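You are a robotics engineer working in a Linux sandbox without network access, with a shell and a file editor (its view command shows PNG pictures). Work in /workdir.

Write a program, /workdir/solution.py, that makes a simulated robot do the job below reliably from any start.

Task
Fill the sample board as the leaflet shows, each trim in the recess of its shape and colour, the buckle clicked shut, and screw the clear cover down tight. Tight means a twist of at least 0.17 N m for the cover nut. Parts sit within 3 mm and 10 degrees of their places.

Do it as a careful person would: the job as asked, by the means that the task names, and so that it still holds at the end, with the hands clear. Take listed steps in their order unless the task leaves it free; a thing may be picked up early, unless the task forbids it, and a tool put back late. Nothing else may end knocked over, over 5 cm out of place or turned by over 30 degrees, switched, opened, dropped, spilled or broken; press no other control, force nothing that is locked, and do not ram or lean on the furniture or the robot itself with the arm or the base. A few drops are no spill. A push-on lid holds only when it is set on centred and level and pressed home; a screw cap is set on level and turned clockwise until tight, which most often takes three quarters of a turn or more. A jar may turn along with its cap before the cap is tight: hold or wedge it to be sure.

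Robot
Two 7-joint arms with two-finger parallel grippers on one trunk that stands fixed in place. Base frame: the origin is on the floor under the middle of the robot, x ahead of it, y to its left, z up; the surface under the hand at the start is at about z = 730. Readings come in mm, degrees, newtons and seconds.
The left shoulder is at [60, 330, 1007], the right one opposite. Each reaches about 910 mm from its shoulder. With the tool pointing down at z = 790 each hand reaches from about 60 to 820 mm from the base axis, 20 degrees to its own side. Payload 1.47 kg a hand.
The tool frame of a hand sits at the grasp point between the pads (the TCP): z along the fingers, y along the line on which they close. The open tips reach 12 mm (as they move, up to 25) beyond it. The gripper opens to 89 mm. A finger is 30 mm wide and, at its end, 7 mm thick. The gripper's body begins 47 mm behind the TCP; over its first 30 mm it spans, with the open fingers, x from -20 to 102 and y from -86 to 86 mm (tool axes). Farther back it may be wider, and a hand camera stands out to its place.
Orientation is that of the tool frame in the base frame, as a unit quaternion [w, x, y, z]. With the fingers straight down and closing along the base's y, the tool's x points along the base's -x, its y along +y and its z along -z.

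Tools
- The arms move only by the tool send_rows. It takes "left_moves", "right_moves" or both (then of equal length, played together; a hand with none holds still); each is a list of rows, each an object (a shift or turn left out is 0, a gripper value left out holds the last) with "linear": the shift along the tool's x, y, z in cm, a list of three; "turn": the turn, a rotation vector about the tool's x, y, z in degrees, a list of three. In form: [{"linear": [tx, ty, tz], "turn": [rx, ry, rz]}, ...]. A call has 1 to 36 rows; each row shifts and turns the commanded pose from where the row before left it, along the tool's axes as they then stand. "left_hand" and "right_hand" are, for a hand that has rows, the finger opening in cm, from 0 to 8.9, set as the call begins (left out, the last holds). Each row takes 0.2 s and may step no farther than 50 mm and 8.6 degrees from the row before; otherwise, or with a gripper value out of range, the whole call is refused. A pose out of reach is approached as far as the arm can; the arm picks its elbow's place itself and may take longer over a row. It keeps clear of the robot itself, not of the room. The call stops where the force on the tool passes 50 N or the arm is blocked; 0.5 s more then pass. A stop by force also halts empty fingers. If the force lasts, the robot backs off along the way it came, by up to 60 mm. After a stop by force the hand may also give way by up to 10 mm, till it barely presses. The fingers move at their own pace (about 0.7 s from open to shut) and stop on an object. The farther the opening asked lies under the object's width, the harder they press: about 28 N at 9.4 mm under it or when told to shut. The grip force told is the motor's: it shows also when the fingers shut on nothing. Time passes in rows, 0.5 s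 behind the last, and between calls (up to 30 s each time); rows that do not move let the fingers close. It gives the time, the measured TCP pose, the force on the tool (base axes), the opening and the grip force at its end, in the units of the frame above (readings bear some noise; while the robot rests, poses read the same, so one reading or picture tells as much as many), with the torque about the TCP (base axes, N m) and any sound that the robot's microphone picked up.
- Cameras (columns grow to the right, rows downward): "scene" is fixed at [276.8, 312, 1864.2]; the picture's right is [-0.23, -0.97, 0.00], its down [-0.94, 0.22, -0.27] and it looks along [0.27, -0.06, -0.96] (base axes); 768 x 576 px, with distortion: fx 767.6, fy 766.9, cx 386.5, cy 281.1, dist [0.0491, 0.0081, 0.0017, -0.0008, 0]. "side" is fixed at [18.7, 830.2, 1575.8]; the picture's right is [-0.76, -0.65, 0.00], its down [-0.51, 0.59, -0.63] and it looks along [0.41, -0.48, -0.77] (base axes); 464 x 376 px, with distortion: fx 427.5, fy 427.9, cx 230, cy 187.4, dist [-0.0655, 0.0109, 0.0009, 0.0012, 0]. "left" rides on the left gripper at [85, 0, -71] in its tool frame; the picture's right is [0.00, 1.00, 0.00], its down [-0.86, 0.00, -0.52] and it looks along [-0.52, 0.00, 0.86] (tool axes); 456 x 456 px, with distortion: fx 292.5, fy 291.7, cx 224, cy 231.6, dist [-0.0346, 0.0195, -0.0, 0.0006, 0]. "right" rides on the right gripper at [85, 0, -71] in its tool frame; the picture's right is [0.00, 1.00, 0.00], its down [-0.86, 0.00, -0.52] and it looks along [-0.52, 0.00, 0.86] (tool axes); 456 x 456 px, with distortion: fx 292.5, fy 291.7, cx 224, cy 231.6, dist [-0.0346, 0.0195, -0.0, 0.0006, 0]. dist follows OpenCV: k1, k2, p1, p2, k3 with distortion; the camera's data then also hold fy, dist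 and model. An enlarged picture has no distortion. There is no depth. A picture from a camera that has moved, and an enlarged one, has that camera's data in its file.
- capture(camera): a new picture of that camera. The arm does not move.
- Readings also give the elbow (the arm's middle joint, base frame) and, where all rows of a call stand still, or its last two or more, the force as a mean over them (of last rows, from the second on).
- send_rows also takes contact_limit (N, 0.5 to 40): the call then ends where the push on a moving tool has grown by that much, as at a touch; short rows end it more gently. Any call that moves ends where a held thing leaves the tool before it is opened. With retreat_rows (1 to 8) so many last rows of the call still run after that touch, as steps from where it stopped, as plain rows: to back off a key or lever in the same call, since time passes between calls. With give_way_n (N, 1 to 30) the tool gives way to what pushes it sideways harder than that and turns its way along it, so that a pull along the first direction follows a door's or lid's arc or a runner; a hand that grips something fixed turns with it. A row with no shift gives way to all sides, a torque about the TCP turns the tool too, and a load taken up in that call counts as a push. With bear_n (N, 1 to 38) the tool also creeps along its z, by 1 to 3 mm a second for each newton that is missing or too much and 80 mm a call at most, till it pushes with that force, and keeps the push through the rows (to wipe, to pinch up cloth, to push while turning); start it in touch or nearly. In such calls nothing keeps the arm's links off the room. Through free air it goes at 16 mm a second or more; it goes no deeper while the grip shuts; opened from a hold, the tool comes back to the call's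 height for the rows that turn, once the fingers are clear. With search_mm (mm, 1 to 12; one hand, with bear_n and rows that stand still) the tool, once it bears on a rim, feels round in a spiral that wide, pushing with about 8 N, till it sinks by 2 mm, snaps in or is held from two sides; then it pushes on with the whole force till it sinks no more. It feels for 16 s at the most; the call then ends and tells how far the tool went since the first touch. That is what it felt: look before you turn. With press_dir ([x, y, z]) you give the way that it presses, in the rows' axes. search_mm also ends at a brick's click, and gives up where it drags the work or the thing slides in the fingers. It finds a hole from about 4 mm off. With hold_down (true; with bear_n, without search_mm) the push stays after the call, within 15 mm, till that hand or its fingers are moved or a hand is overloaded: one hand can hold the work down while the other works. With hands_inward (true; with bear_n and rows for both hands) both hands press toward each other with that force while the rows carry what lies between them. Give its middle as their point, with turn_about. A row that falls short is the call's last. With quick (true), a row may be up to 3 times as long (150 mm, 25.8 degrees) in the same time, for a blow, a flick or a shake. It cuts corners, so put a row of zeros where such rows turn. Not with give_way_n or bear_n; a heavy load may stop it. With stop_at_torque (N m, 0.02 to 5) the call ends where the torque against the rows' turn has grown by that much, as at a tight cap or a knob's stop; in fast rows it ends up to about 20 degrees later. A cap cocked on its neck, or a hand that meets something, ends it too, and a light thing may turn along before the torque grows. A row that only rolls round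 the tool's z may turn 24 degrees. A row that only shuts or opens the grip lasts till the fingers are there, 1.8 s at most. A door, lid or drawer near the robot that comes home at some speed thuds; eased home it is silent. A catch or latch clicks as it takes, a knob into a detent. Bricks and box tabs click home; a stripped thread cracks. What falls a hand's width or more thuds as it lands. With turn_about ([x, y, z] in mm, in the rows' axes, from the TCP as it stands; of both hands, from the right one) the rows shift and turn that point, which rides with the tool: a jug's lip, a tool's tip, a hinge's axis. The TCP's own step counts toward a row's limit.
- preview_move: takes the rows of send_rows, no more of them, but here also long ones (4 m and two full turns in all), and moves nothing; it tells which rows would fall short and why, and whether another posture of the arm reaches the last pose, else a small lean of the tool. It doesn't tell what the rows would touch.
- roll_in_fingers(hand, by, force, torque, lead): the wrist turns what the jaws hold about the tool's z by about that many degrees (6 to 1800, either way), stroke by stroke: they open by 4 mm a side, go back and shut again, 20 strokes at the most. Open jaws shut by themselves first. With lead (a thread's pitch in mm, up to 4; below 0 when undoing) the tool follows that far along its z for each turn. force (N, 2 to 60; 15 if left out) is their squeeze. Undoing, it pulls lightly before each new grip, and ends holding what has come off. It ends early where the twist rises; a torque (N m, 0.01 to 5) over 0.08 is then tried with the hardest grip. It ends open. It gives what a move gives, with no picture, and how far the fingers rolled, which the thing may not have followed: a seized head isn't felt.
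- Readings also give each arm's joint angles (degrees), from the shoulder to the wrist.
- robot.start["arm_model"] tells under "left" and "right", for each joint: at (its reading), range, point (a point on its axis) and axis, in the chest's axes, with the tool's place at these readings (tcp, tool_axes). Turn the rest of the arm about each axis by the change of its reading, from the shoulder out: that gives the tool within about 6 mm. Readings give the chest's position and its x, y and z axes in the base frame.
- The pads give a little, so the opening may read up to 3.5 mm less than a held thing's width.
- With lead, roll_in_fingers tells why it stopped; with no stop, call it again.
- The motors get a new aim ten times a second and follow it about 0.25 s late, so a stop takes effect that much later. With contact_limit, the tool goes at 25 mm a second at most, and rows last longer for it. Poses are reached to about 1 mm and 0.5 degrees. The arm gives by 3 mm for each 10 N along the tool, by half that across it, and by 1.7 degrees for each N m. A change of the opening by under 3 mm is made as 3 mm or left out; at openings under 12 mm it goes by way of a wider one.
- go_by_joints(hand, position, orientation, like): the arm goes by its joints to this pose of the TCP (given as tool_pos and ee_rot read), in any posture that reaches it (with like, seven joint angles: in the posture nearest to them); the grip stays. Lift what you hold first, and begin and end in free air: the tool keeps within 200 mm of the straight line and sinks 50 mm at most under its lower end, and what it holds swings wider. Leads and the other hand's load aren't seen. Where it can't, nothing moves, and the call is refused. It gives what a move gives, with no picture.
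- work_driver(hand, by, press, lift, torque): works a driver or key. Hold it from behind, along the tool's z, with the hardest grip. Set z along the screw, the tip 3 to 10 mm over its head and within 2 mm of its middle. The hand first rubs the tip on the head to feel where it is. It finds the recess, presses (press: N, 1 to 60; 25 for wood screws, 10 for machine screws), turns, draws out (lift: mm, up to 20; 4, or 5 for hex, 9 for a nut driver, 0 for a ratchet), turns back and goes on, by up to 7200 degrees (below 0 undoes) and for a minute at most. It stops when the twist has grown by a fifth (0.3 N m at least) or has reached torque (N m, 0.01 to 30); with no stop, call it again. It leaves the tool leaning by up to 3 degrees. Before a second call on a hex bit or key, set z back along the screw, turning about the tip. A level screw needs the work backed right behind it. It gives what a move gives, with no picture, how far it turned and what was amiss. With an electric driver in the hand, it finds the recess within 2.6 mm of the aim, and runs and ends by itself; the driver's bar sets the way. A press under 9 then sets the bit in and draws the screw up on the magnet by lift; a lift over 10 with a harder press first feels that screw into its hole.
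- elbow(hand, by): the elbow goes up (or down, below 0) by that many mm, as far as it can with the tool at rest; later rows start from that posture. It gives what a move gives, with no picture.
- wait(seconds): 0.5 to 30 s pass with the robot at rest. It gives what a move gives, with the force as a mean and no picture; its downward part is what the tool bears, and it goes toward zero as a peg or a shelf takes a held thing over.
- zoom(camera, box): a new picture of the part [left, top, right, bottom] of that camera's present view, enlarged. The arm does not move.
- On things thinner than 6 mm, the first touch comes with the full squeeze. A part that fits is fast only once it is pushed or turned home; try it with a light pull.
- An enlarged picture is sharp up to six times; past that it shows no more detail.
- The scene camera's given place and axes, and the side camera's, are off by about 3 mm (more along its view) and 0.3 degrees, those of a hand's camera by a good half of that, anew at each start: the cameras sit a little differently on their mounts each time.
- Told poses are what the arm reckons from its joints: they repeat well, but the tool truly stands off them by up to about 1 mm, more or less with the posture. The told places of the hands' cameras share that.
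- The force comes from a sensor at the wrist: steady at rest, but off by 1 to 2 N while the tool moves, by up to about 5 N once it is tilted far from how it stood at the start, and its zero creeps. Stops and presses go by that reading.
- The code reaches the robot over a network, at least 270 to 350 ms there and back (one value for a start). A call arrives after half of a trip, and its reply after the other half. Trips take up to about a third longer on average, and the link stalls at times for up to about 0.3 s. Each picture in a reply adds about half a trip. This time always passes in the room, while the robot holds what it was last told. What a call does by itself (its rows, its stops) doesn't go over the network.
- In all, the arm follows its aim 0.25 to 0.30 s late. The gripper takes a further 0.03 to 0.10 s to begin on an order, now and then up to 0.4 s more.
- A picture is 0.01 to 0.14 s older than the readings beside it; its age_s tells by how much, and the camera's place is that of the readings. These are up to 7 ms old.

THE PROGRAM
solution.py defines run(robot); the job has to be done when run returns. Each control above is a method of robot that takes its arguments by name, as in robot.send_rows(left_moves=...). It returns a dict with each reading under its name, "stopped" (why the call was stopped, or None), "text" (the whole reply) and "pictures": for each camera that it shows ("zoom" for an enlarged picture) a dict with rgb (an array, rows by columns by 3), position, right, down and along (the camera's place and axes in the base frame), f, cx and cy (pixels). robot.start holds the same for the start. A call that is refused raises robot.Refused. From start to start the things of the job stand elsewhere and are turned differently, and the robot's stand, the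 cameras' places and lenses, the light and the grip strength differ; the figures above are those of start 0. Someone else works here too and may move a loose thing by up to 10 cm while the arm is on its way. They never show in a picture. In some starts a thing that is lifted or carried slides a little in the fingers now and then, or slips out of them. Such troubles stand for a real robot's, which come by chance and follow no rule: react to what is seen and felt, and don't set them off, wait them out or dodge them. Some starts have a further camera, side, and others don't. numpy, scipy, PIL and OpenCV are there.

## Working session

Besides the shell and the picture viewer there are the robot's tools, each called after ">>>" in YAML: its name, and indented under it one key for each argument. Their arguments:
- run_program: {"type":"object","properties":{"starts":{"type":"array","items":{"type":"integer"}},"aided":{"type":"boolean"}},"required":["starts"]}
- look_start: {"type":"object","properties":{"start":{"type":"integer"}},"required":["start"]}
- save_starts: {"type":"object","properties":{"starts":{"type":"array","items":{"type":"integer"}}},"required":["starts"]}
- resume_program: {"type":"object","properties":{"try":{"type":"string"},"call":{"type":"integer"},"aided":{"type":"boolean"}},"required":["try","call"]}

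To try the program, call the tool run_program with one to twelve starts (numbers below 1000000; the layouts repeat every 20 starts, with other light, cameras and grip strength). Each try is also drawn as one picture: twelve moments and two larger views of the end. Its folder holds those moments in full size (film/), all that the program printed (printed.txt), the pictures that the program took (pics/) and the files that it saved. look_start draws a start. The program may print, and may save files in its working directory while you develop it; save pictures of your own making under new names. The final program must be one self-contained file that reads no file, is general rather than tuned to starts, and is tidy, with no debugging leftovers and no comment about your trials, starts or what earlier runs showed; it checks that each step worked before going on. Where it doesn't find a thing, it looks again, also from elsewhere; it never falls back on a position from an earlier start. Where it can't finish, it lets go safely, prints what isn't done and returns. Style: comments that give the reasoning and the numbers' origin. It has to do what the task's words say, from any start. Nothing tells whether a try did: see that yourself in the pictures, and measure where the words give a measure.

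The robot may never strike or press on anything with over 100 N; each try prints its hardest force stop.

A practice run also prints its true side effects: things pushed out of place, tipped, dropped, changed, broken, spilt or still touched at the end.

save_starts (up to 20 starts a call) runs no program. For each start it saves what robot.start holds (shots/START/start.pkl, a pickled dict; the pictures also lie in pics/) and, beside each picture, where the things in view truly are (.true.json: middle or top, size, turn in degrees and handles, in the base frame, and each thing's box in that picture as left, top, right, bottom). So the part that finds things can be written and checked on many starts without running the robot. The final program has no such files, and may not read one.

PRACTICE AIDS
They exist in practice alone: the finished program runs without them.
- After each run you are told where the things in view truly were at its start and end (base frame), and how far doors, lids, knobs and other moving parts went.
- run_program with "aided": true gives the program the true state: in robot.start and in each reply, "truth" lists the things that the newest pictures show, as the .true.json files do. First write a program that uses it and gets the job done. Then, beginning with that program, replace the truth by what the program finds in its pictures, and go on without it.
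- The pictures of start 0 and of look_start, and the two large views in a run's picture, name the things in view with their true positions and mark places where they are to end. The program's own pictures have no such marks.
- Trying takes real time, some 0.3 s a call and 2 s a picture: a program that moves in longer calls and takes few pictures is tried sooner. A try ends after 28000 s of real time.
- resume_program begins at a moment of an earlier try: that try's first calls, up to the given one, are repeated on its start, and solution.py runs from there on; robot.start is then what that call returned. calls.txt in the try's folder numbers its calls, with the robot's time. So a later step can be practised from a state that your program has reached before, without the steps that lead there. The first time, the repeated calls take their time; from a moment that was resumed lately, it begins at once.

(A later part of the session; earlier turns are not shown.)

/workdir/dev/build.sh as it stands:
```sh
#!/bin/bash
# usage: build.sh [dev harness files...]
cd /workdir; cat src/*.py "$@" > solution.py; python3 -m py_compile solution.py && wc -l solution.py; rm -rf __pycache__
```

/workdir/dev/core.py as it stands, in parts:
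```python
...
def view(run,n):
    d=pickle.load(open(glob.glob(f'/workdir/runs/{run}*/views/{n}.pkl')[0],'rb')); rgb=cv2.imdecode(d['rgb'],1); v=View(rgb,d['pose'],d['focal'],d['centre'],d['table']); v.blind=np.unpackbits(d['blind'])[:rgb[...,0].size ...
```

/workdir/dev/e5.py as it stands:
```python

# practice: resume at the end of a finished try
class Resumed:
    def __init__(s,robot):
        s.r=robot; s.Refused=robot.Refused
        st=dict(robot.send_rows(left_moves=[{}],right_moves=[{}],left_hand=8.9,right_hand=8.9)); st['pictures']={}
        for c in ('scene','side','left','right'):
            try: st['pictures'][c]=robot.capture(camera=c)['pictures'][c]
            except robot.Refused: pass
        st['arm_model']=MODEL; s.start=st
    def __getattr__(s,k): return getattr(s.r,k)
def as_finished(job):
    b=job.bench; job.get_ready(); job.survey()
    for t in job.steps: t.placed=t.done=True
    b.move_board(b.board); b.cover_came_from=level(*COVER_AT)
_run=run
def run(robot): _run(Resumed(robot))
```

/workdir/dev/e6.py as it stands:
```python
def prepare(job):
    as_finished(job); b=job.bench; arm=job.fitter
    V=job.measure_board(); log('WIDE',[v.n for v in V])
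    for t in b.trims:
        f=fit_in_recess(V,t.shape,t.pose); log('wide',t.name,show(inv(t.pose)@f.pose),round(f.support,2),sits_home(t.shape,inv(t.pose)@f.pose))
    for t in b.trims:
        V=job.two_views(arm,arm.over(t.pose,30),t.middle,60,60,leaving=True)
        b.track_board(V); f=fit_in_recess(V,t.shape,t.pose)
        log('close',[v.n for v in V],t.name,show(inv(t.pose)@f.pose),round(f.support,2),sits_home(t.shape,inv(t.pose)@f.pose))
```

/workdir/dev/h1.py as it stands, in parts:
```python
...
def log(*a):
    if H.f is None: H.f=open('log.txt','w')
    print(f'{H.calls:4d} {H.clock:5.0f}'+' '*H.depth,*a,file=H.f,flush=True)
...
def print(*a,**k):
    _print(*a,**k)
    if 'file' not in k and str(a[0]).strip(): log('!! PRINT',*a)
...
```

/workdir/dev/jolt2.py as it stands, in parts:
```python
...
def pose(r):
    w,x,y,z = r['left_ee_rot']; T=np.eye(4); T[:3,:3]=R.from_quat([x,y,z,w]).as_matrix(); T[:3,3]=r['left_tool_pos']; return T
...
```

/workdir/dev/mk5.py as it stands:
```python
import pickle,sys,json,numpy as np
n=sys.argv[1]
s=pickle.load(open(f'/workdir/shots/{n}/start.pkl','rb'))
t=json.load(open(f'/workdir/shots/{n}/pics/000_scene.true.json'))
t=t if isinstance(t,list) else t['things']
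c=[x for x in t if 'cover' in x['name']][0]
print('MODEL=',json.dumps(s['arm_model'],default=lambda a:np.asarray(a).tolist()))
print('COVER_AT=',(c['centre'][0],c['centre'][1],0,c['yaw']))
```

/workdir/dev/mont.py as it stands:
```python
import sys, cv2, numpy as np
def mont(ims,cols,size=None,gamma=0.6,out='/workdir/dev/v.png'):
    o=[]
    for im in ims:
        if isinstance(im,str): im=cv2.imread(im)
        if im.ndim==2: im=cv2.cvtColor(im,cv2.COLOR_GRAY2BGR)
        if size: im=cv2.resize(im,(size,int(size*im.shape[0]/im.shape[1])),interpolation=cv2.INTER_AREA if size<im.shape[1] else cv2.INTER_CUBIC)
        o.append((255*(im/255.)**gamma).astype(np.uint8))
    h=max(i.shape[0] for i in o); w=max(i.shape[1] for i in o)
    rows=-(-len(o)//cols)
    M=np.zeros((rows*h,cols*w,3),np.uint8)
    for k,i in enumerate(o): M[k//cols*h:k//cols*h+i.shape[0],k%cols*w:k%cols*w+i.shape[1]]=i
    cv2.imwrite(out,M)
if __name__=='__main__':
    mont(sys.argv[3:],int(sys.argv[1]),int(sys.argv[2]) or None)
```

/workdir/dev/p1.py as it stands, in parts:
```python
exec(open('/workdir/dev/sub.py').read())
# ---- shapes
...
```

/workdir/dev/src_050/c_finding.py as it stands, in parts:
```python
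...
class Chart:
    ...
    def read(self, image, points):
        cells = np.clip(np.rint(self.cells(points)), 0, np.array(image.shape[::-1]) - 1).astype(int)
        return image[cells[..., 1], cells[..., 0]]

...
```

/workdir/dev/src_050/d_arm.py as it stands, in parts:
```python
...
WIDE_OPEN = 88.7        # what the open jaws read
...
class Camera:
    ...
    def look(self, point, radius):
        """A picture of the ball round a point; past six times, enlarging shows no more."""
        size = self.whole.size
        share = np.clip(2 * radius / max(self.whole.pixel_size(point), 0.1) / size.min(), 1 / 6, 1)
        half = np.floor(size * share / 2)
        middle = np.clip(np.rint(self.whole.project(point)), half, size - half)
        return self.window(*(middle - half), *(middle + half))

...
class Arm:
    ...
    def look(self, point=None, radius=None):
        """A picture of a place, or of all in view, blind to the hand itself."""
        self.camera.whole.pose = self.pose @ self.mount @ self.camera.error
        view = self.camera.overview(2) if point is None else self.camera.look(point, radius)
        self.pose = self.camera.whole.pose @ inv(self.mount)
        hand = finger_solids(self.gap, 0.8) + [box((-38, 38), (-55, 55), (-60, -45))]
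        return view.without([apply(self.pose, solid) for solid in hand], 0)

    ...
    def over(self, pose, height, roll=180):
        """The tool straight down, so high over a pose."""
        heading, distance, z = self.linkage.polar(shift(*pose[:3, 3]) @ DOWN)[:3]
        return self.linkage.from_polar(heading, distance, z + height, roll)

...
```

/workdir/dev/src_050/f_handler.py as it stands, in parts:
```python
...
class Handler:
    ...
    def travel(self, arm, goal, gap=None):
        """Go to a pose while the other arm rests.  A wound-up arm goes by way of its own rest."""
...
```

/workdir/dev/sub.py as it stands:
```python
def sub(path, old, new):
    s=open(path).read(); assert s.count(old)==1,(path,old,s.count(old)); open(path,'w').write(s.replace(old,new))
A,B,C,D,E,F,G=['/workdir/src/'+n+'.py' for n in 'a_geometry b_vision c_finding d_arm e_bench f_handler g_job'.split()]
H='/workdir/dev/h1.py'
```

>>> resume_program:
  try: "050_start156"
  call: 730

```text
start 156: the program crashed; ended at 1506 s after 0 calls; force stops 0; side effects: none; picture: runs/065_start156/film.png
truly, at the start (base frame, mm): sample rope lock middle [402.0, 90.0, 736.0], turned 130.0 degrees; sample rope lock middle [408.0, -206.0, 736.0], turned -21.0 degrees; sample rope lock middle [445.0, -18.0, 736.0], turned 3.0 degrees; sample rope lock middle [543.0, -243.0, 736.0], turned -114.0 degrees; sample rope lock middle [478.0, -133.0, 736.0], turned -78.0 degrees; narrow ladder buckle middle [545.0, -50.0, 753.0], turned -90.0 degrees; medium ladder buckle middle [545.0, -110.0, 753.0], turned -90.0 degrees; wide ladder buckle middle [545.0, 25.0, 753.0], turned -90.0 degrees; narrow strap ring middle [610.0, 35.0, 752.0], turned -90.0 degrees; medium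 strap ring middle [610.0, -110.0, 752.0], turned -90.0 degrees; wide strap ring middle [610.0, -35.0, 752.0], turned -90.0 degrees; barrel toggle middle [362.0, -57.0, 743.0], turned -168.0 degrees; barrel toggle middle [413.0, 22.0, 743.0], turned 122.0 degrees; barrel toggle middle [596.0, -170.0, 737.0], turned -170.0 degrees; buckle socket middle [375.0, -112.0, 737.0], turned -12.0 degrees; board cover middle [544.0, 570.0, 743.0], turned -6.0 degrees
truly, at the end (base frame, mm): sample rope lock middle [639.0, 352.0, 748.0], turned -89.0 degrees; sample rope lock middle [639.0, 303.0, 748.0], turned -90.0 degrees; sample rope lock middle [640.0, 252.0, 748.0], turned -90.0 degrees; sample rope lock middle [639.0, 201.0, 748.0], turned -90.0 degrees; sample rope lock middle [640.0, 152.0, 748.0], turned -91.0 degrees; narrow ladder buckle middle [577.0, 370.0, 746.0], turned -90.0 degrees; medium ladder buckle middle [577.0, 332.0, 746.0], turned -89.0 degrees; wide ladder buckle middle [578.0, 285.0, 746.0], turned -90.0 degrees; narrow strap ring middle [578.0, 230.0, 745.0], turned -90.0 degrees; medium strap ring middle [578.0, 189.0, 745.0], turned -90.0 degrees; wide strap ring middle [581.0, 141.0, 748.0], turned -83.0 degrees; barrel toggle middle [507.0, 356.0, 755.0], turned 89.0 degrees; barrel toggle middle [507.0, 318.0, 755.0], turned 90.0 degrees; barrel toggle middle [507.0, 279.0, 755.0], turned -84.0 degrees; buckle socket middle [507.0, 209.0, 749.0], turned 0.0 degrees; board cover middle [565.0, 252.0, 783.0], turned -90.0 degrees
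in
  File "<frozen runpy>", line 88, in _run_code
          ~~~~~~~~~~~~~~^^^^^^^^^^^^^^^
  File "<frozen runpy>", line 294, in run_path
  File "<frozen runpy>", line 98, in _run_module_code
  File "<frozen runpy>", line 88, in _run_code
  File "solution.py", line 2542, in <module>
    MODEL= {"left": {"at": [39.46, -15.11, -13.93, 115.95, -3.68, 78.75, -153.25], "range": [[-175.0, 175.0], [-116.0, 118.0], [-175.0, 175.0], [-3.0, 181.0], [-175.0, 175.0], [-95.0, 178.0], [-175.0, 175.0]], "point": [[60.0, 330.0, 0.0], [60.0, 330.0, 0.0], [1.0, 378.6, 282.9], [47.0, 357.0, 296.2], [362.8, 203.7, 305.2], [362.8, 203.7, 305.2], [430.7, 169.5, 208.2]], "axis": [[0.0, 0.0, -1.0], [0.6355, 0.7721, 0.0], [0.2013, -0.1657, -0.9654], [0.4375, 0.897, -0.0628], [-0.8761, 0.4409, 0.195], [0.4496, 0.8932, 0.0003], [-0.0002, -0.0002, 1.0]], "slides": [false, false, false, false, false, false, false], "tcp": [430.7, 169.6, 58.4], "tool_axes": [[-1.0, -0.0005, -0.0002], [-0.0005, 1.0, 0.0002], [0.0002, 0.0002, -1.0]]}, "right": {"at": [86.41, -22.02, -51.8, 116.36, -17.66, 78.29, -139.65], "range": [[-175.0, 175.0], [-116.0, 118.0], [-175.0, 175.0], [-3.0, 181.0], [-175.0, 175.0], [-95.0, 178.0], [-175.0, 175.0]], "point": [[60.0, -330.0, 0.0], [60.0, -330.0, 0.0], [53.1, -439.6, 271.6], [96.2, -412.2, 283.8], [378.1, -202.8, 286.3], [378.1, -202.8, 286.3], [436.0, -153.8, 189.3]], "axis": [[0.0, 0.0, 1.0], [-0.998, 0.0627, 0.0], [-0.0235, -0.3742, 0.9271], [-0.5715, 0.7659, 0.2947], [0.7454, 0.6346, -0.2038], [-0.6487, 0.7611, -0.0025], [0.001, -0.0025, -1.0]], "slides": [false, false, false, false, false, false, false], "tcp": [436.2, -154.1, 39.5], "tool_axes": [[-1.0, -0.0016, -0.001], [-0.0016, 1.0, -0.0025], [0.001, -0.0025, -1.0]]}}
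                                                                                                                                                                                                                                                                                                                                                                                                                                                                                                                                                                                      ^^^^^
NameError: name 'false' is not defined. Did you mean: 'False'?
```

```bash
cd /workdir && cp dev/solution_050.py solution.py; cut -c1-170 runs/064_start156/log.txt
```

```text
cut: runs/064_start156/log.txt: No such file or directory
```

```bash
cd /workdir && ls runs | tail -3; sed -i "s/print('MODEL=',json.dumps(\(.*\)))$/print('MODEL=',json.loads(json.dumps(\1)))/" dev/mk5.py && python3 dev/mk5.py 156 > dev/model.py && python3 dev/model.py && dev/build.sh dev/h1.py dev/model.py dev/e5.py dev/e6.py
```

```text
062_start156
063_start156
065_start156
2569 solution.py
```

>>> resume_program:
  try: "050_start156"
  call: 730

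```text
start 156: the program ran to its end; ended at 1672 s after 94 calls; force stops 0; side effects: none; picture: runs/066_start156/film.png
truly, at the start (base frame, mm): sample rope lock middle [402.0, 90.0, 736.0], turned 130.0 degrees; sample rope lock middle [408.0, -206.0, 736.0], turned -21.0 degrees; sample rope lock middle [445.0, -18.0, 736.0], turned 3.0 degrees; sample rope lock middle [543.0, -243.0, 736.0], turned -114.0 degrees; sample rope lock middle [478.0, -133.0, 736.0], turned -78.0 degrees; narrow ladder buckle middle [545.0, -50.0, 753.0], turned -90.0 degrees; medium ladder buckle middle [545.0, -110.0, 753.0], turned -90.0 degrees; wide ladder buckle middle [545.0, 25.0, 753.0], turned -90.0 degrees; narrow strap ring middle [610.0, 35.0, 752.0], turned -90.0 degrees; medium strap ring middle [610.0, -110.0, 752.0], turned -90.0 degrees; wide strap ring middle [610.0, -35.0, 752.0], turned -90.0 degrees; barrel toggle middle [362.0, -57.0, 743.0], turned -168.0 degrees; barrel toggle middle [413.0, 22.0, 743.0], turned 122.0 degrees; barrel toggle middle [596.0, -170.0, 737.0], turned -170.0 degrees; buckle socket middle [375.0, -112.0, 737.0], turned -12.0 degrees; board cover middle [544.0, 570.0, 743.0], turned -6.0 degrees
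truly, at the end (base frame, mm): sample rope lock middle [639.0, 352.0, 748.0], turned -89.0 degrees; sample rope lock middle [639.0, 303.0, 748.0], turned -90.0 degrees; sample rope lock middle [640.0, 252.0, 748.0], turned -90.0 degrees; sample rope lock middle [639.0, 201.0, 748.0], turned -90.0 degrees; sample rope lock middle [640.0, 152.0, 748.0], turned -91.0 degrees; narrow ladder buckle middle [577.0, 370.0, 746.0], turned -90.0 degrees; medium ladder buckle middle [577.0, 332.0, 746.0], turned -89.0 degrees; wide ladder buckle middle [578.0, 285.0, 746.0], turned -90.0 degrees; narrow strap ring middle [578.0, 230.0, 745.0], turned -90.0 degrees; medium strap ring middle [578.0, 189.0, 745.0], turned -90.0 degrees; wide strap ring middle [581.0, 141.0, 748.0], turned -83.0 degrees; barrel toggle middle [507.0, 318.0, 755.0], turned 90.0 degrees; barrel toggle middle [507.0, 279.0, 755.0], turned -84.0 degrees; buckle socket middle [507.0, 209.0, 749.0], turned 0.0 degrees; board cover middle [565.0, 252.0, 783.0], turned -90.0 degrees; buckle tongue middle [508.0, 193.0, 749.0], turned 0.0 degrees
```

```bash
cd /workdir && cp dev/solution_050.py solution.py; cut -c1-170 runs/$(ls runs | tail -1)/log.txt
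```

```text
   2     0 cal left 0.93 [ 0.82  1.15 -1.11]
   5  1513 cal right 0.98 [ 0.92 -0.53 -0.86]
  15  1516 recheck lost [] board False
  15  1516 survey [566.35 255.12   0.  ] yaw -89.8 tilt 0.0 missing ['blue rope lock', 'green rope lock', 'yellow rope lock', 'red rope lock', 'white rope lock', '38 mm s
  18  1534 set out left [ -8. 511. 320. 180.   0.  -0.] [ 7.  6.  2. 96. -0. 78.  0.]
  28  1548 board [565.96 251.71   1.08] yaw -89.9 tilt 0.0 sup [0.78, 0.94, 0.94] view 7
  28  1548 true up [-0.3   0.09  0.05]
  39  1559 recheck lost [] board True
  39  1559 survey [566.38 251.78   0.  ] yaw -89.8 tilt 0.0 missing ['blue rope lock', 'green rope lock', 'yellow rope lock', 'red rope lock', 'white rope lock', '38 mm s
  41  1574 set out left [ -9. 513. 320. 180.   0.   0.] [ 8.  7.  1. 95. -0. 78.  0.]
  51  1587 board [565.88 251.82   1.14] yaw -89.9 tilt 0.0 sup [0.95, 0.95] view 10
  51  1587 WIDE [9, 10]
  51  1587 wide blue rope lock [ 0.27  0.48 -0.59] yaw -0.9 tilt 1.2 0.75 True
  51  1587 wide green rope lock [ 0.88  0.41 -0.65] yaw 0.1 tilt 1.5 0.73 True
  51  1587 wide yellow rope lock [-0.61  0.44 -0.57] yaw -0.1 tilt 0.3 0.93 True
  51  1587 wide red rope lock [-0.93  0.04 -0.55] yaw -0.0 tilt 1.0 0.82 True
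  51  1587 wide white rope lock [-0.75  0.37 -0.33] yaw 0.6 tilt 0.4 0.91 True
  51  1587 wide 38 mm strap ring [-0.54 -0.43 -1.53] yaw 0.5 tilt 5.2 0.36 True
  51  1587 wide 25 mm strap ring [-0.11 -0.24  0.71] yaw -0.1 tilt 7.2 0.47 False
  51  1587 wide 20 mm strap ring [ 0.27  0.07 -0.29] yaw -2.9 tilt 10.0 0.49 False
  51  1587 wide 38 mm ladder buckle [-0.34  0.59  0.87] yaw -0.2 tilt 8.5 0.58 False
  51  1587 wide 25 mm ladder buckle [-0.73 -0.37 -0.57] yaw 0.3 tilt 0.9 0.56 True
  51  1587 wide 20 mm ladder buckle [ 1.56 -0.4   2.11] yaw 0.2 tilt 1.2 0.63 False
  51  1587 wide buckle socket [0.62 0.14 0.04] yaw 1.4 tilt 3.4 0.51 False
  51  1587 wide pink toggle [-0.25 -0.02 -0.68] yaw -0.0 tilt 2.2 0.7 True
  51  1587 wide purple toggle [-0.25  0.06 -0.91] yaw -0.0 tilt 0.5 0.8 True
  51  1587 wide orange toggle [ 0.51  0.39 -0.74] yaw 0.1 tilt 3.3 0.77 True
  55  1600   track [ 0.01  0.1  -0.68] 0.0 sup [0.8, 0.77, 0.77, 0.54] view 12
  55  1600 close [11, 12] blue rope lock [0.22 0.27 0.04] yaw 0.1 tilt 1.5 0.65 True
  59  1608   track [0.08 0.09 0.44] -0.02 sup [0.65, 0.65, 0.51] view 14
  59  1608 close [13, 14] green rope lock [ 1.07  0.06 -0.52] yaw 0.4 tilt 1.7 0.56 True
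  63  1617   track [-0.15 -0.04 -0.5 ] 0.17 sup [0.56, 0.56, 0.48] view 16
  63  1617 close [15, 16] yellow rope lock [-0.27  0.36 -0.42] yaw -0.1 tilt 1.5 0.73 True
  67  1626   track [ 0.06 -0.08  0.16] -0.06 sup [0.73, 0.73, 0.59] view 18
  67  1626 close [17, 18] red rope lock [-0.41 -0.2  -0.59] yaw -0.5 tilt 1.2 0.68 True
  71  1635   track [-0.27  0.04  0.07] -0.07 sup [0.68, 0.68, 0.53] view 20
  71  1635 close [19, 20] white rope lock [-0.39  0.41 -0.11] yaw 1.3 tilt 1.0 0.78 True
  75  1643   track [ 0.19  0.02 -0.06] -0.19 sup [0.78, 0.78, 0.44] view 22
  75  1643 close [21, 22] 38 mm strap ring [-0.12  3.38  2.77] yaw 7.6 tilt 0.7 0.49 False
  80  1653   track [ 0.09 -0.04  0.17] 0.15 sup [0.49, 0.49, 0.47] view 24
  80  1653 close [23, 24] 25 mm strap ring [ 0.5   0.29 -0.19] yaw -0.2 tilt 0.2 0.6 True
  85  1663   track [-0.01 -0.04 -0.16] 0.09 sup [0.45, 0.6, 0.43] view 26
  85  1663 close [25, 26] 20 mm strap ring [-0.05  0.02 -0.25] yaw -0.5 tilt 0.9 0.55 True
  89  1672 !! SETBACK in track_board the board is not where it was sup [0.42, 0.55, 0.37] view 28
  89  1672 !! Traceback (most recent call last):
  File "solution.py", line 2536, in run
    job=Job(Spy(robot)); prepare(job)
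                         ~~~~~~~^^^^^
  File "solution.py", line 2568, in prepare
    b.track_board(V); f=fit_in_recess(V,t.shape,t.pose)
    ~~~~~~~~~~~~~^^^
  File "solution.py", line 2476, in g
    try: r=f(*a,**k)
           ~^^^^^^^^
  File "solution.py", line 1385, in track_board
    raise Setback("the board is not where it was")
<run_path>.Setback: the board is not where it was

  89  1672 real 117 {'zoom': 39, 'go_by_joints': 9, 'send_rows': 45} cpu 22
```

```bash
cd /workdir && cat > dev/q1.py <<'EOF'
exec(open('/workdir/dev/core.py').read())
ims=[]
for n in (9,21,22,25,27,28):
    v=view('066',n); print(n,v.size,v.pose[:3,3]); ims.append(cv2.resize(v.rgb[:,:,::-1],(600,600),interpolation=cv2.INTER_AREA))
cv2.imwrite('dev/v.png',np.vstack([np.hstack(ims[:3]),np.hstack(ims[3:])]))
EOF
python3 dev/q1.py
```

```text
9 [912 912] [553.13 168.41 261.11]
21 [456 456] [656.77 111.16 158.41]
22 [456 456] [633.12 205.56 158.61]
25 [456 456] [660.47 213.93 166.11]
27 [456 456] [661.63 277.42 166.61]
28 [456 456] [614.11 361.31 158.21]
```

View /workdir/dev/v.png

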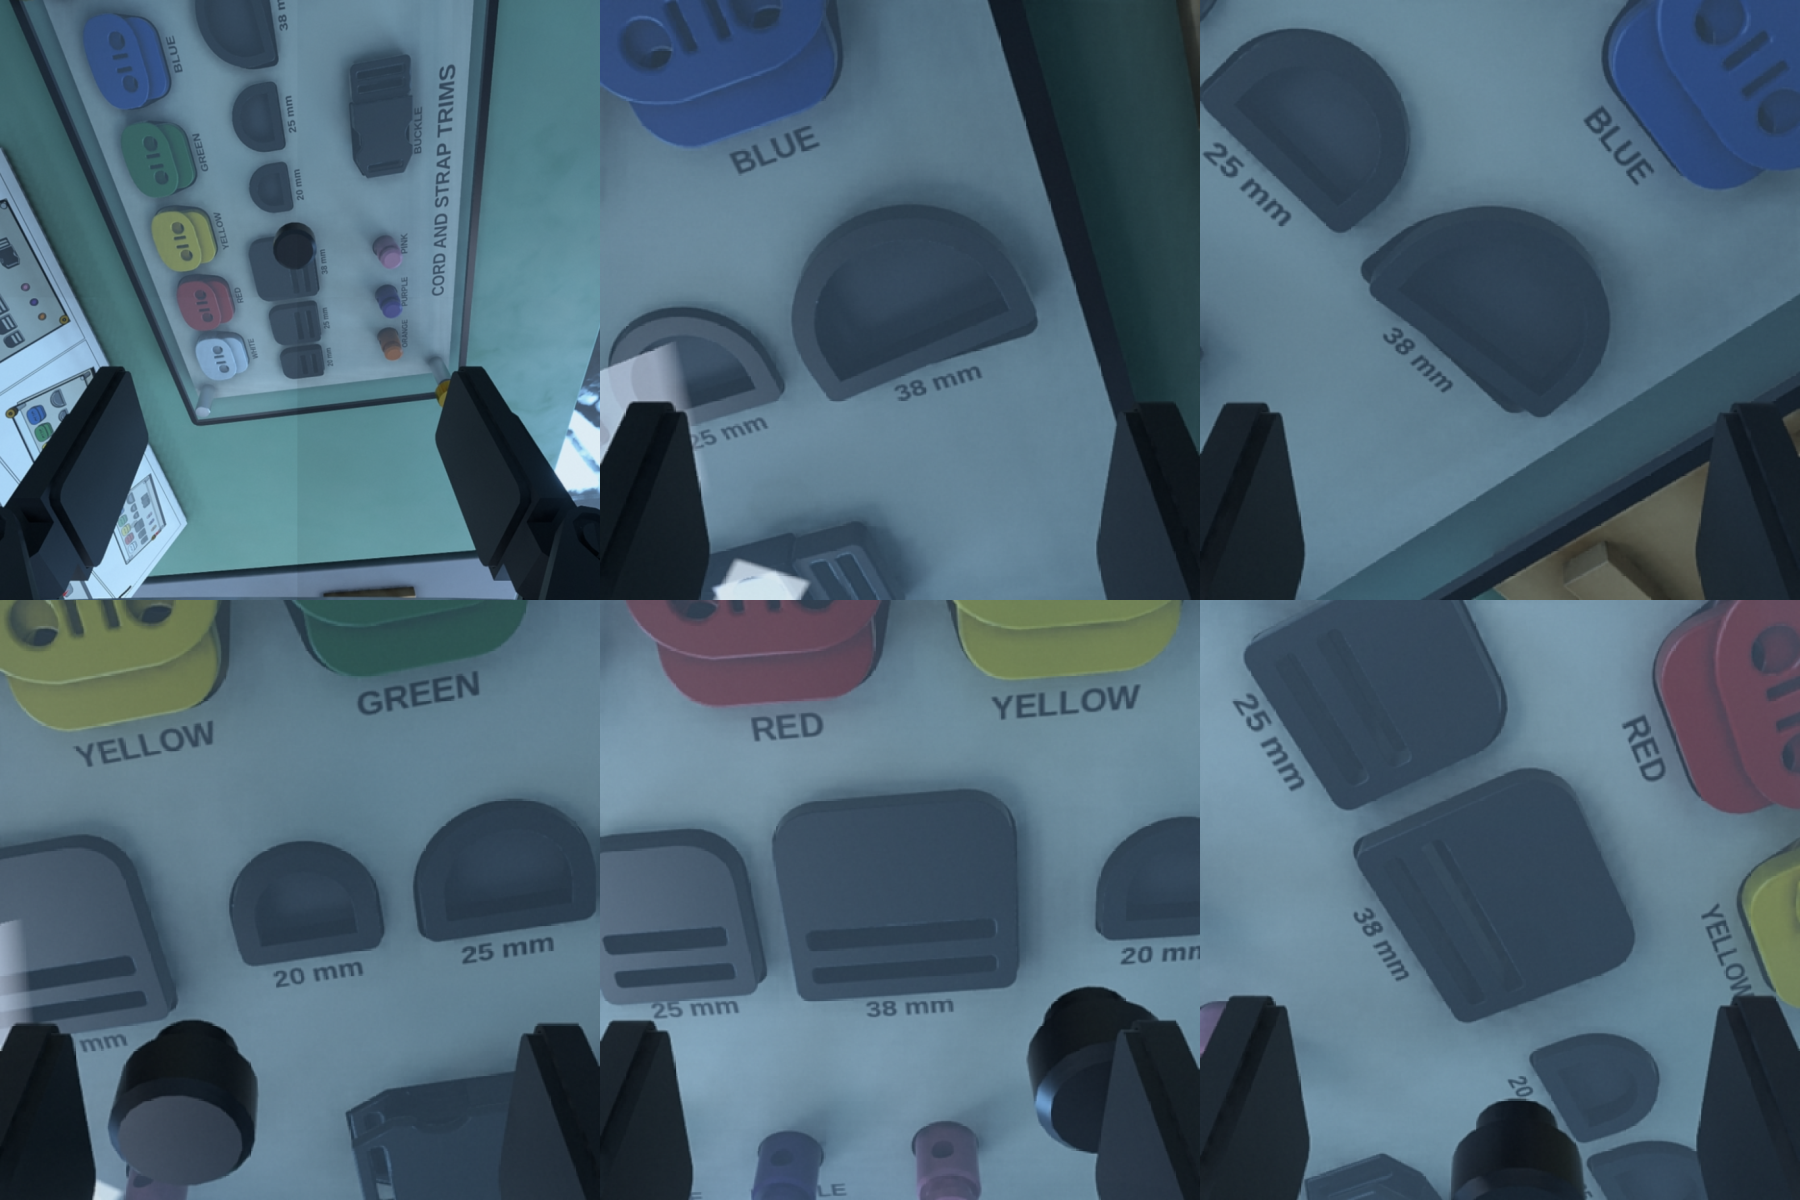

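```bash
cd /workdir && cat > dev/e6.py <<'EOF'
def prepare(job):
    as_finished(job); b=job.bench; arm=job.fitter
    for h in (230,):
      for roll in (270,90):
        job.travel(arm,arm.over(b.board,h,roll),WIDE_OPEN)
        v=arm.look(); log('STATION',h,roll,v.n)
        for t in b.trims: arm.look(t.middle,t.shape.radius+15)
EOF
dev/build.sh dev/h1.py dev/model.py dev/e5.py dev/e6.py; for n in 147 149 152 154 157 158; do echo $n $(tail -1 runs/050_start$n/calls.txt); done; tail -1 runs/061_start156/calls.txt; head -2 runs/061_start156/calls.txt
```

```text
2567 solution.py
147 901 1817.8 s go_by_joints
149 909 1689.6 s go_by_joints
152 723 1443.9 s go_by_joints
154 793 1556.3 s go_by_joints
157 767 1443.6 s go_by_joints
158 781 1494.4 s go_by_joints
1294 2582.5 s capture
1 0.3 s zoom
2 0.9 s zoom
```

>>> resume_program:
  try: "050_start156"
  call: 730

```text
start 156: the program ran to its end; ended at 1617 s after 88 calls; force stops 0; side effects: none; picture: runs/067_start156/film.png
truly, at the start (base frame, mm): sample rope lock middle [402.0, 90.0, 736.0], turned 130.0 degrees; sample rope lock middle [408.0, -206.0, 736.0], turned -21.0 degrees; sample rope lock middle [445.0, -18.0, 736.0], turned 3.0 degrees; sample rope lock middle [543.0, -243.0, 736.0], turned -114.0 degrees; sample rope lock middle [478.0, -133.0, 736.0], turned -78.0 degrees; narrow ladder buckle middle [545.0, -50.0, 753.0], turned -90.0 degrees; medium ladder buckle middle [545.0, -110.0, 753.0], turned -90.0 degrees; wide ladder buckle middle [545.0, 25.0, 753.0], turned -90.0 degrees; narrow strap ring middle [610.0, 35.0, 752.0], turned -90.0 degrees; medium strap ring middle [610.0, -110.0, 752.0], turned -90.0 degrees; wide strap ring middle [610.0, -35.0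, 752.0], turned -90.0 degrees; barrel toggle middle [362.0, -57.0, 743.0], turned -168.0 degrees; barrel toggle middle [413.0, 22.0, 743.0], turned 122.0 degrees; barrel toggle middle [596.0, -170.0, 737.0], turned -170.0 degrees; buckle socket middle [375.0, -112.0, 737.0], turned -12.0 degrees; board cover middle [544.0, 570.0, 743.0], turned -6.0 degrees
truly, at the end (base frame, mm): sample rope lock middle [639.0, 352.0, 748.0], turned -89.0 degrees; sample rope lock middle [639.0, 303.0, 748.0], turned -90.0 degrees; sample rope lock middle [640.0, 252.0, 748.0], turned -90.0 degrees; sample rope lock middle [639.0, 201.0, 748.0], turned -90.0 degrees; sample rope lock middle [640.0, 152.0, 748.0], turned -91.0 degrees; narrow ladder buckle middle [577.0, 370.0, 746.0], turned -90.0 degrees; medium ladder buckle middle [577.0, 332.0, 746.0], turned -89.0 degrees; wide ladder buckle middle [578.0, 285.0, 746.0], turned -90.0 degrees; narrow strap ring middle [578.0, 230.0, 745.0], turned -90.0 degrees; medium strap ring middle [578.0, 189.0, 745.0], turned -90.0 degrees; wide strap ring middle [581.0, 141.0, 748.0], turned -83.0 degrees; barrel toggle middle [507.0, 356.0, 755.0], turned 89.0 degrees; barrel toggle middle [507.0, 318.0, 755.0], turned 90.0 degrees; barrel toggle middle [507.0, 279.0, 755.0], turned -84.0 degrees; buckle socket middle [507.0, 209.0, 749.0], turned 0.0 degrees; board cover middle [565.0, 252.0, 783.0], turned -90.0 degrees
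```

```bash
cd /workdir && cp dev/solution_050.py solution.py; cut -c1-150 runs/$(ls runs | tail -1)/log.txt | tail -4
```

```text
  46  1579 STATION 230 270 9
  66  1597 STATION 230 90 25
  83  1617 !! PRINT The board is filled and its cover is tight.
  83  1617 real 89 {'zoom': 43, 'go_by_joints': 10, 'send_rows': 16} cpu 18
```

```bash
cd /workdir && python3 - <<'EOF'
exec(open('dev/sub.py').read())
sub('dev/e5.py',"        st=dict(robot","        if robot.start['left_tool_pos'][2]<900: robot.send_rows(left_moves=[{'linear':[0,0,-2]}]*11)\n        st=dict(robot")
EOF
dev/build.sh dev/h1.py dev/model.py dev/e5.py dev/e6.py
```

```text
2568 solution.py
```

>>> resume_program:
  try: "061_start156"
  call: 1293

```text
start 156: the program ran to its end; ended at 2702 s after 89 calls; force stops 0; side effects: none; picture: runs/068_start156/film.png
truly, at the start (base frame, mm): sample rope lock middle [402.0, 90.0, 736.0], turned 130.0 degrees; sample rope lock middle [408.0, -206.0, 736.0], turned -21.0 degrees; sample rope lock middle [445.0, -18.0, 736.0], turned 3.0 degrees; sample rope lock middle [543.0, -243.0, 736.0], turned -114.0 degrees; sample rope lock middle [478.0, -133.0, 736.0], turned -78.0 degrees; narrow ladder buckle middle [545.0, -50.0, 753.0], turned -90.0 degrees; medium ladder buckle middle [545.0, -110.0, 753.0], turned -90.0 degrees; wide ladder buckle middle [545.0, 25.0, 753.0], turned -90.0 degrees; narrow strap ring middle [610.0, 35.0, 752.0], turned -90.0 degrees; medium strap ring middle [610.0, -110.0, 752.0], turned -90.0 degrees; wide strap ring middle [610.0, -35.0, 752.0], turned -90.0 degrees; barrel toggle middle [362.0, -57.0, 743.0], turned -168.0 degrees; barrel toggle middle [413.0, 22.0, 743.0], turned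 122.0 degrees; barrel toggle middle [596.0, -170.0, 737.0], turned -170.0 degrees; buckle socket middle [375.0, -112.0, 737.0], turned -12.0 degrees; board cover middle [544.0, 570.0, 743.0], turned -6.0 degrees
truly, at the end (base frame, mm): sample rope lock middle [639.0, 351.0, 748.0], turned -89.0 degrees; sample rope lock middle [638.0, 301.0, 748.0], turned -90.0 degrees; sample rope lock middle [639.0, 251.0, 748.0], turned -90.0 degrees; sample rope lock middle [638.0, 200.0, 748.0], turned -90.0 degrees; sample rope lock middle [638.0, 151.0, 748.0], turned -91.0 degrees; narrow ladder buckle middle [577.0, 369.0, 746.0], turned -90.0 degrees; medium ladder buckle middle [577.0, 331.0, 746.0], turned -90.0 degrees; wide ladder buckle middle [578.0, 284.0, 746.0], turned -90.0 degrees; narrow strap ring middle [577.0, 229.0, 745.0], turned -91.0 degrees; medium strap ring middle [577.0, 189.0, 745.0], turned -90.0 degrees; wide strap ring middle [576.0, 144.0, 747.0], turned -92.0 degrees; barrel toggle middle [507.0, 355.0, 755.0], turned 89.0 degrees; barrel toggle middle [507.0, 317.0, 755.0], turned 90.0 degrees; barrel toggle middle [506.0, 278.0, 755.0], turned -84.0 degrees; buckle socket middle [506.0, 209.0, 749.0], turned 0.0 degrees; board cover middle [564.0, 251.0, 783.0], turned -90.0 degrees
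```

```bash
cd /workdir && python3 dev/mk5.py 149 > dev/model.py && dev/build.sh dev/h1.py dev/model.py dev/e5.py dev/e6.py
```

```text
2568 solution.py
```

>>> resume_program:
  try: "050_start149"
  call: 909

```text
start 149: the program ran to its end; ended at 1790 s after 88 calls; force stops 0; side effects: none; picture: runs/069_start149/film.png
truly, at the start (base frame, mm): sample rope lock middle [238.0, 138.0, 736.0], turned -117.0 degrees; sample rope lock middle [325.0, 40.0, 736.0], turned 23.0 degrees; sample rope lock middle [228.0, 33.0, 736.0], turned -139.0 degrees; sample rope lock middle [238.0, -171.0, 736.0], turned -9.0 degrees; sample rope lock middle [418.0, -244.0, 736.0], turned -71.0 degrees; narrow ladder buckle middle [397.0, -44.0, 753.0], turned -91.0 degrees; medium ladder buckle middle [397.0, -104.0, 753.0], turned -91.0 degrees; wide ladder buckle middle [398.0, 31.0, 753.0], turned -91.0 degrees; narrow strap ring middle [463.0, 40.0, 752.0], turned -91.0 degrees; medium strap ring middle [462.0, -105.0, 752.0], turned -91.0 degrees; wide strap ring middle [463.0, -30.0, 752.0], turned -91.0 degrees; barrel toggle middle [296.0, -177.0, 743.0], turned -114.0 degrees; barrel toggle middle [519.0, -197.0, 743.0], turned -3.0 degrees; barrel toggle middle [521.0, 62.0, 755.0], turned 161.0 degrees; buckle socket middle [230.0, -65.0, 737.0], turned -20.0 degrees; board cover middle [377.0, 620.0, 743.0], turned 61.0 degrees
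truly, at the end (base frame, mm): sample rope lock middle [488.0, 350.0, 748.0], turned -90.0 degrees; sample rope lock middle [488.0, 300.0, 748.0], turned -90.0 degrees; sample rope lock middle [487.0, 249.0, 748.0], turned -90.0 degrees; sample rope lock middle [487.0, 199.0, 748.0], turned -91.0 degrees; sample rope lock middle [487.0, 149.0, 748.0], turned -91.0 degrees; narrow ladder buckle middle [426.0, 369.0, 746.0], turned -90.0 degrees; medium ladder buckle middle [426.0, 330.0, 746.0], turned -90.0 degrees; wide ladder buckle middle [426.0, 284.0, 746.0], turned -90.0 degrees; narrow strap ring middle [425.0, 228.0, 745.0], turned -90.0 degrees; medium strap ring middle [425.0, 188.0, 745.0], turned -90.0 degrees; wide strap ring middle [425.0, 139.0, 745.0], turned -90.0 degrees; barrel toggle middle [357.0, 355.0, 755.0], turned 89.0 degrees; barrel toggle middle [356.0, 316.0, 755.0], turned -92.0 degrees; barrel toggle middle [356.0, 278.0, 755.0], turned 90.0 degrees; buckle socket middle [356.0, 208.0, 749.0], turned 0.0 degrees; board cover middle [413.0, 250.0, 783.0], turned 90.0 degrees
```

```bash
cd /workdir && python3 dev/mk5.py 157 > dev/model.py && dev/build.sh dev/h1.py dev/model.py dev/e5.py dev/e6.py
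```

```text
2568 solution.py
```

>>> resume_program:
  try: "050_start157"
  call: 767

```text
start 157: the program ran to its end; ended at 1542 s after 88 calls; force stops 0; side effects: none; picture: runs/070_start157/film.png
truly, at the start (base frame, mm): sample rope lock middle [401.0, 318.0, 736.0], turned -146.0 degrees; sample rope lock middle [550.0, -284.0, 736.0], turned -2.0 degrees; sample rope lock middle [405.0, -286.0, 736.0], turned -69.0 degrees; sample rope lock middle [469.0, -52.0, 736.0], turned -137.0 degrees; sample rope lock middle [381.0, -28.0, 736.0], turned 88.0 degrees; narrow ladder buckle middle [545.0, -100.0, 753.0], turned -90.0 degrees; medium ladder buckle middle [545.0, -160.0, 753.0], turned -90.0 degrees; wide ladder buckle middle [545.0, -25.0, 753.0], turned -90.0 degrees; narrow strap ring middle [610.0, -15.0, 752.0], turned -90.0 degrees; medium strap ring middle [610.0, -160.0, 752.0], turned -90.0 degrees; wide strap ring middle [610.0, -85.0, 752.0], turned -90.0 degrees; barrel toggle middle [715.0, 270.0, 756.0], turned -59.0 degrees; barrel toggle middle [441.0, -148.0, 743.0], turned 80.0 degrees; barrel toggle middle [711.0, 162.0, 743.0], turned 50.0 degrees; buckle socket middle [373.0, -189.0, 737.0], turned 21.0 degrees; board cover middle [526.0, 533.0, 742.0], turned -29.0 degrees
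truly, at the end (base frame, mm): sample rope lock middle [640.0, 320.0, 748.0], turned -91.0 degrees; sample rope lock middle [638.0, 270.0, 748.0], turned -91.0 degrees; sample rope lock middle [637.0, 220.0, 748.0], turned -91.0 degrees; sample rope lock middle [636.0, 171.0, 748.0], turned -91.0 degrees; sample rope lock middle [636.0, 120.0, 748.0], turned -91.0 degrees; narrow ladder buckle middle [578.0, 339.0, 746.0], turned -91.0 degrees; medium ladder buckle middle [577.0, 301.0, 746.0], turned -91.0 degrees; wide ladder buckle middle [577.0, 255.0, 746.0], turned -91.0 degrees; narrow strap ring middle [576.0, 199.0, 745.0], turned -91.0 degrees; medium strap ring middle [575.0, 160.0, 745.0], turned -91.0 degrees; wide strap ring middle [574.0, 110.0, 745.0], turned -91.0 degrees; barrel toggle middle [509.0, 327.0, 755.0], turned -90.0 degrees; barrel toggle middle [507.0, 288.0, 755.0], turned -92.0 degrees; barrel toggle middle [507.0, 251.0, 755.0], turned -91.0 degrees; buckle socket middle [505.0, 181.0, 749.0], turned -2.0 degrees; board cover middle [564.0, 223.0, 783.0], turned -91.0 degrees
```

```bash
cd /workdir && cp dev/solution_050.py solution.py; for d in $(ls runs | tail -3); do echo $d; cut -c1-150 runs/$d/log.txt | tail -4; done
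```

```text
068_start156
  46  2664 STATION 230 270 9
  66  2682 STATION 230 90 25
  83  2702 !! PRINT The board is filled and its cover is tight.
  83  2702 real 4319 {'zoom': 46, 'go_by_joints': 13, 'send_rows': 17} cpu 21
069_start149
  46  1755 STATION 230 270 9
  66  1771 STATION 230 90 25
  83  1789 !! PRINT The board is filled and its cover is tight.
  83  1789 real 1650 {'zoom': 40, 'go_by_joints': 13, 'send_rows': 15} cpu 17
070_start157
  46  1510 STATION 230 270 9
  66  1526 STATION 230 90 25
  83  1542 !! PRINT The board is filled and its cover is tight.
  83  1542 real 1793 {'zoom': 41, 'go_by_joints': 10, 'send_rows': 17} cpu 18
```

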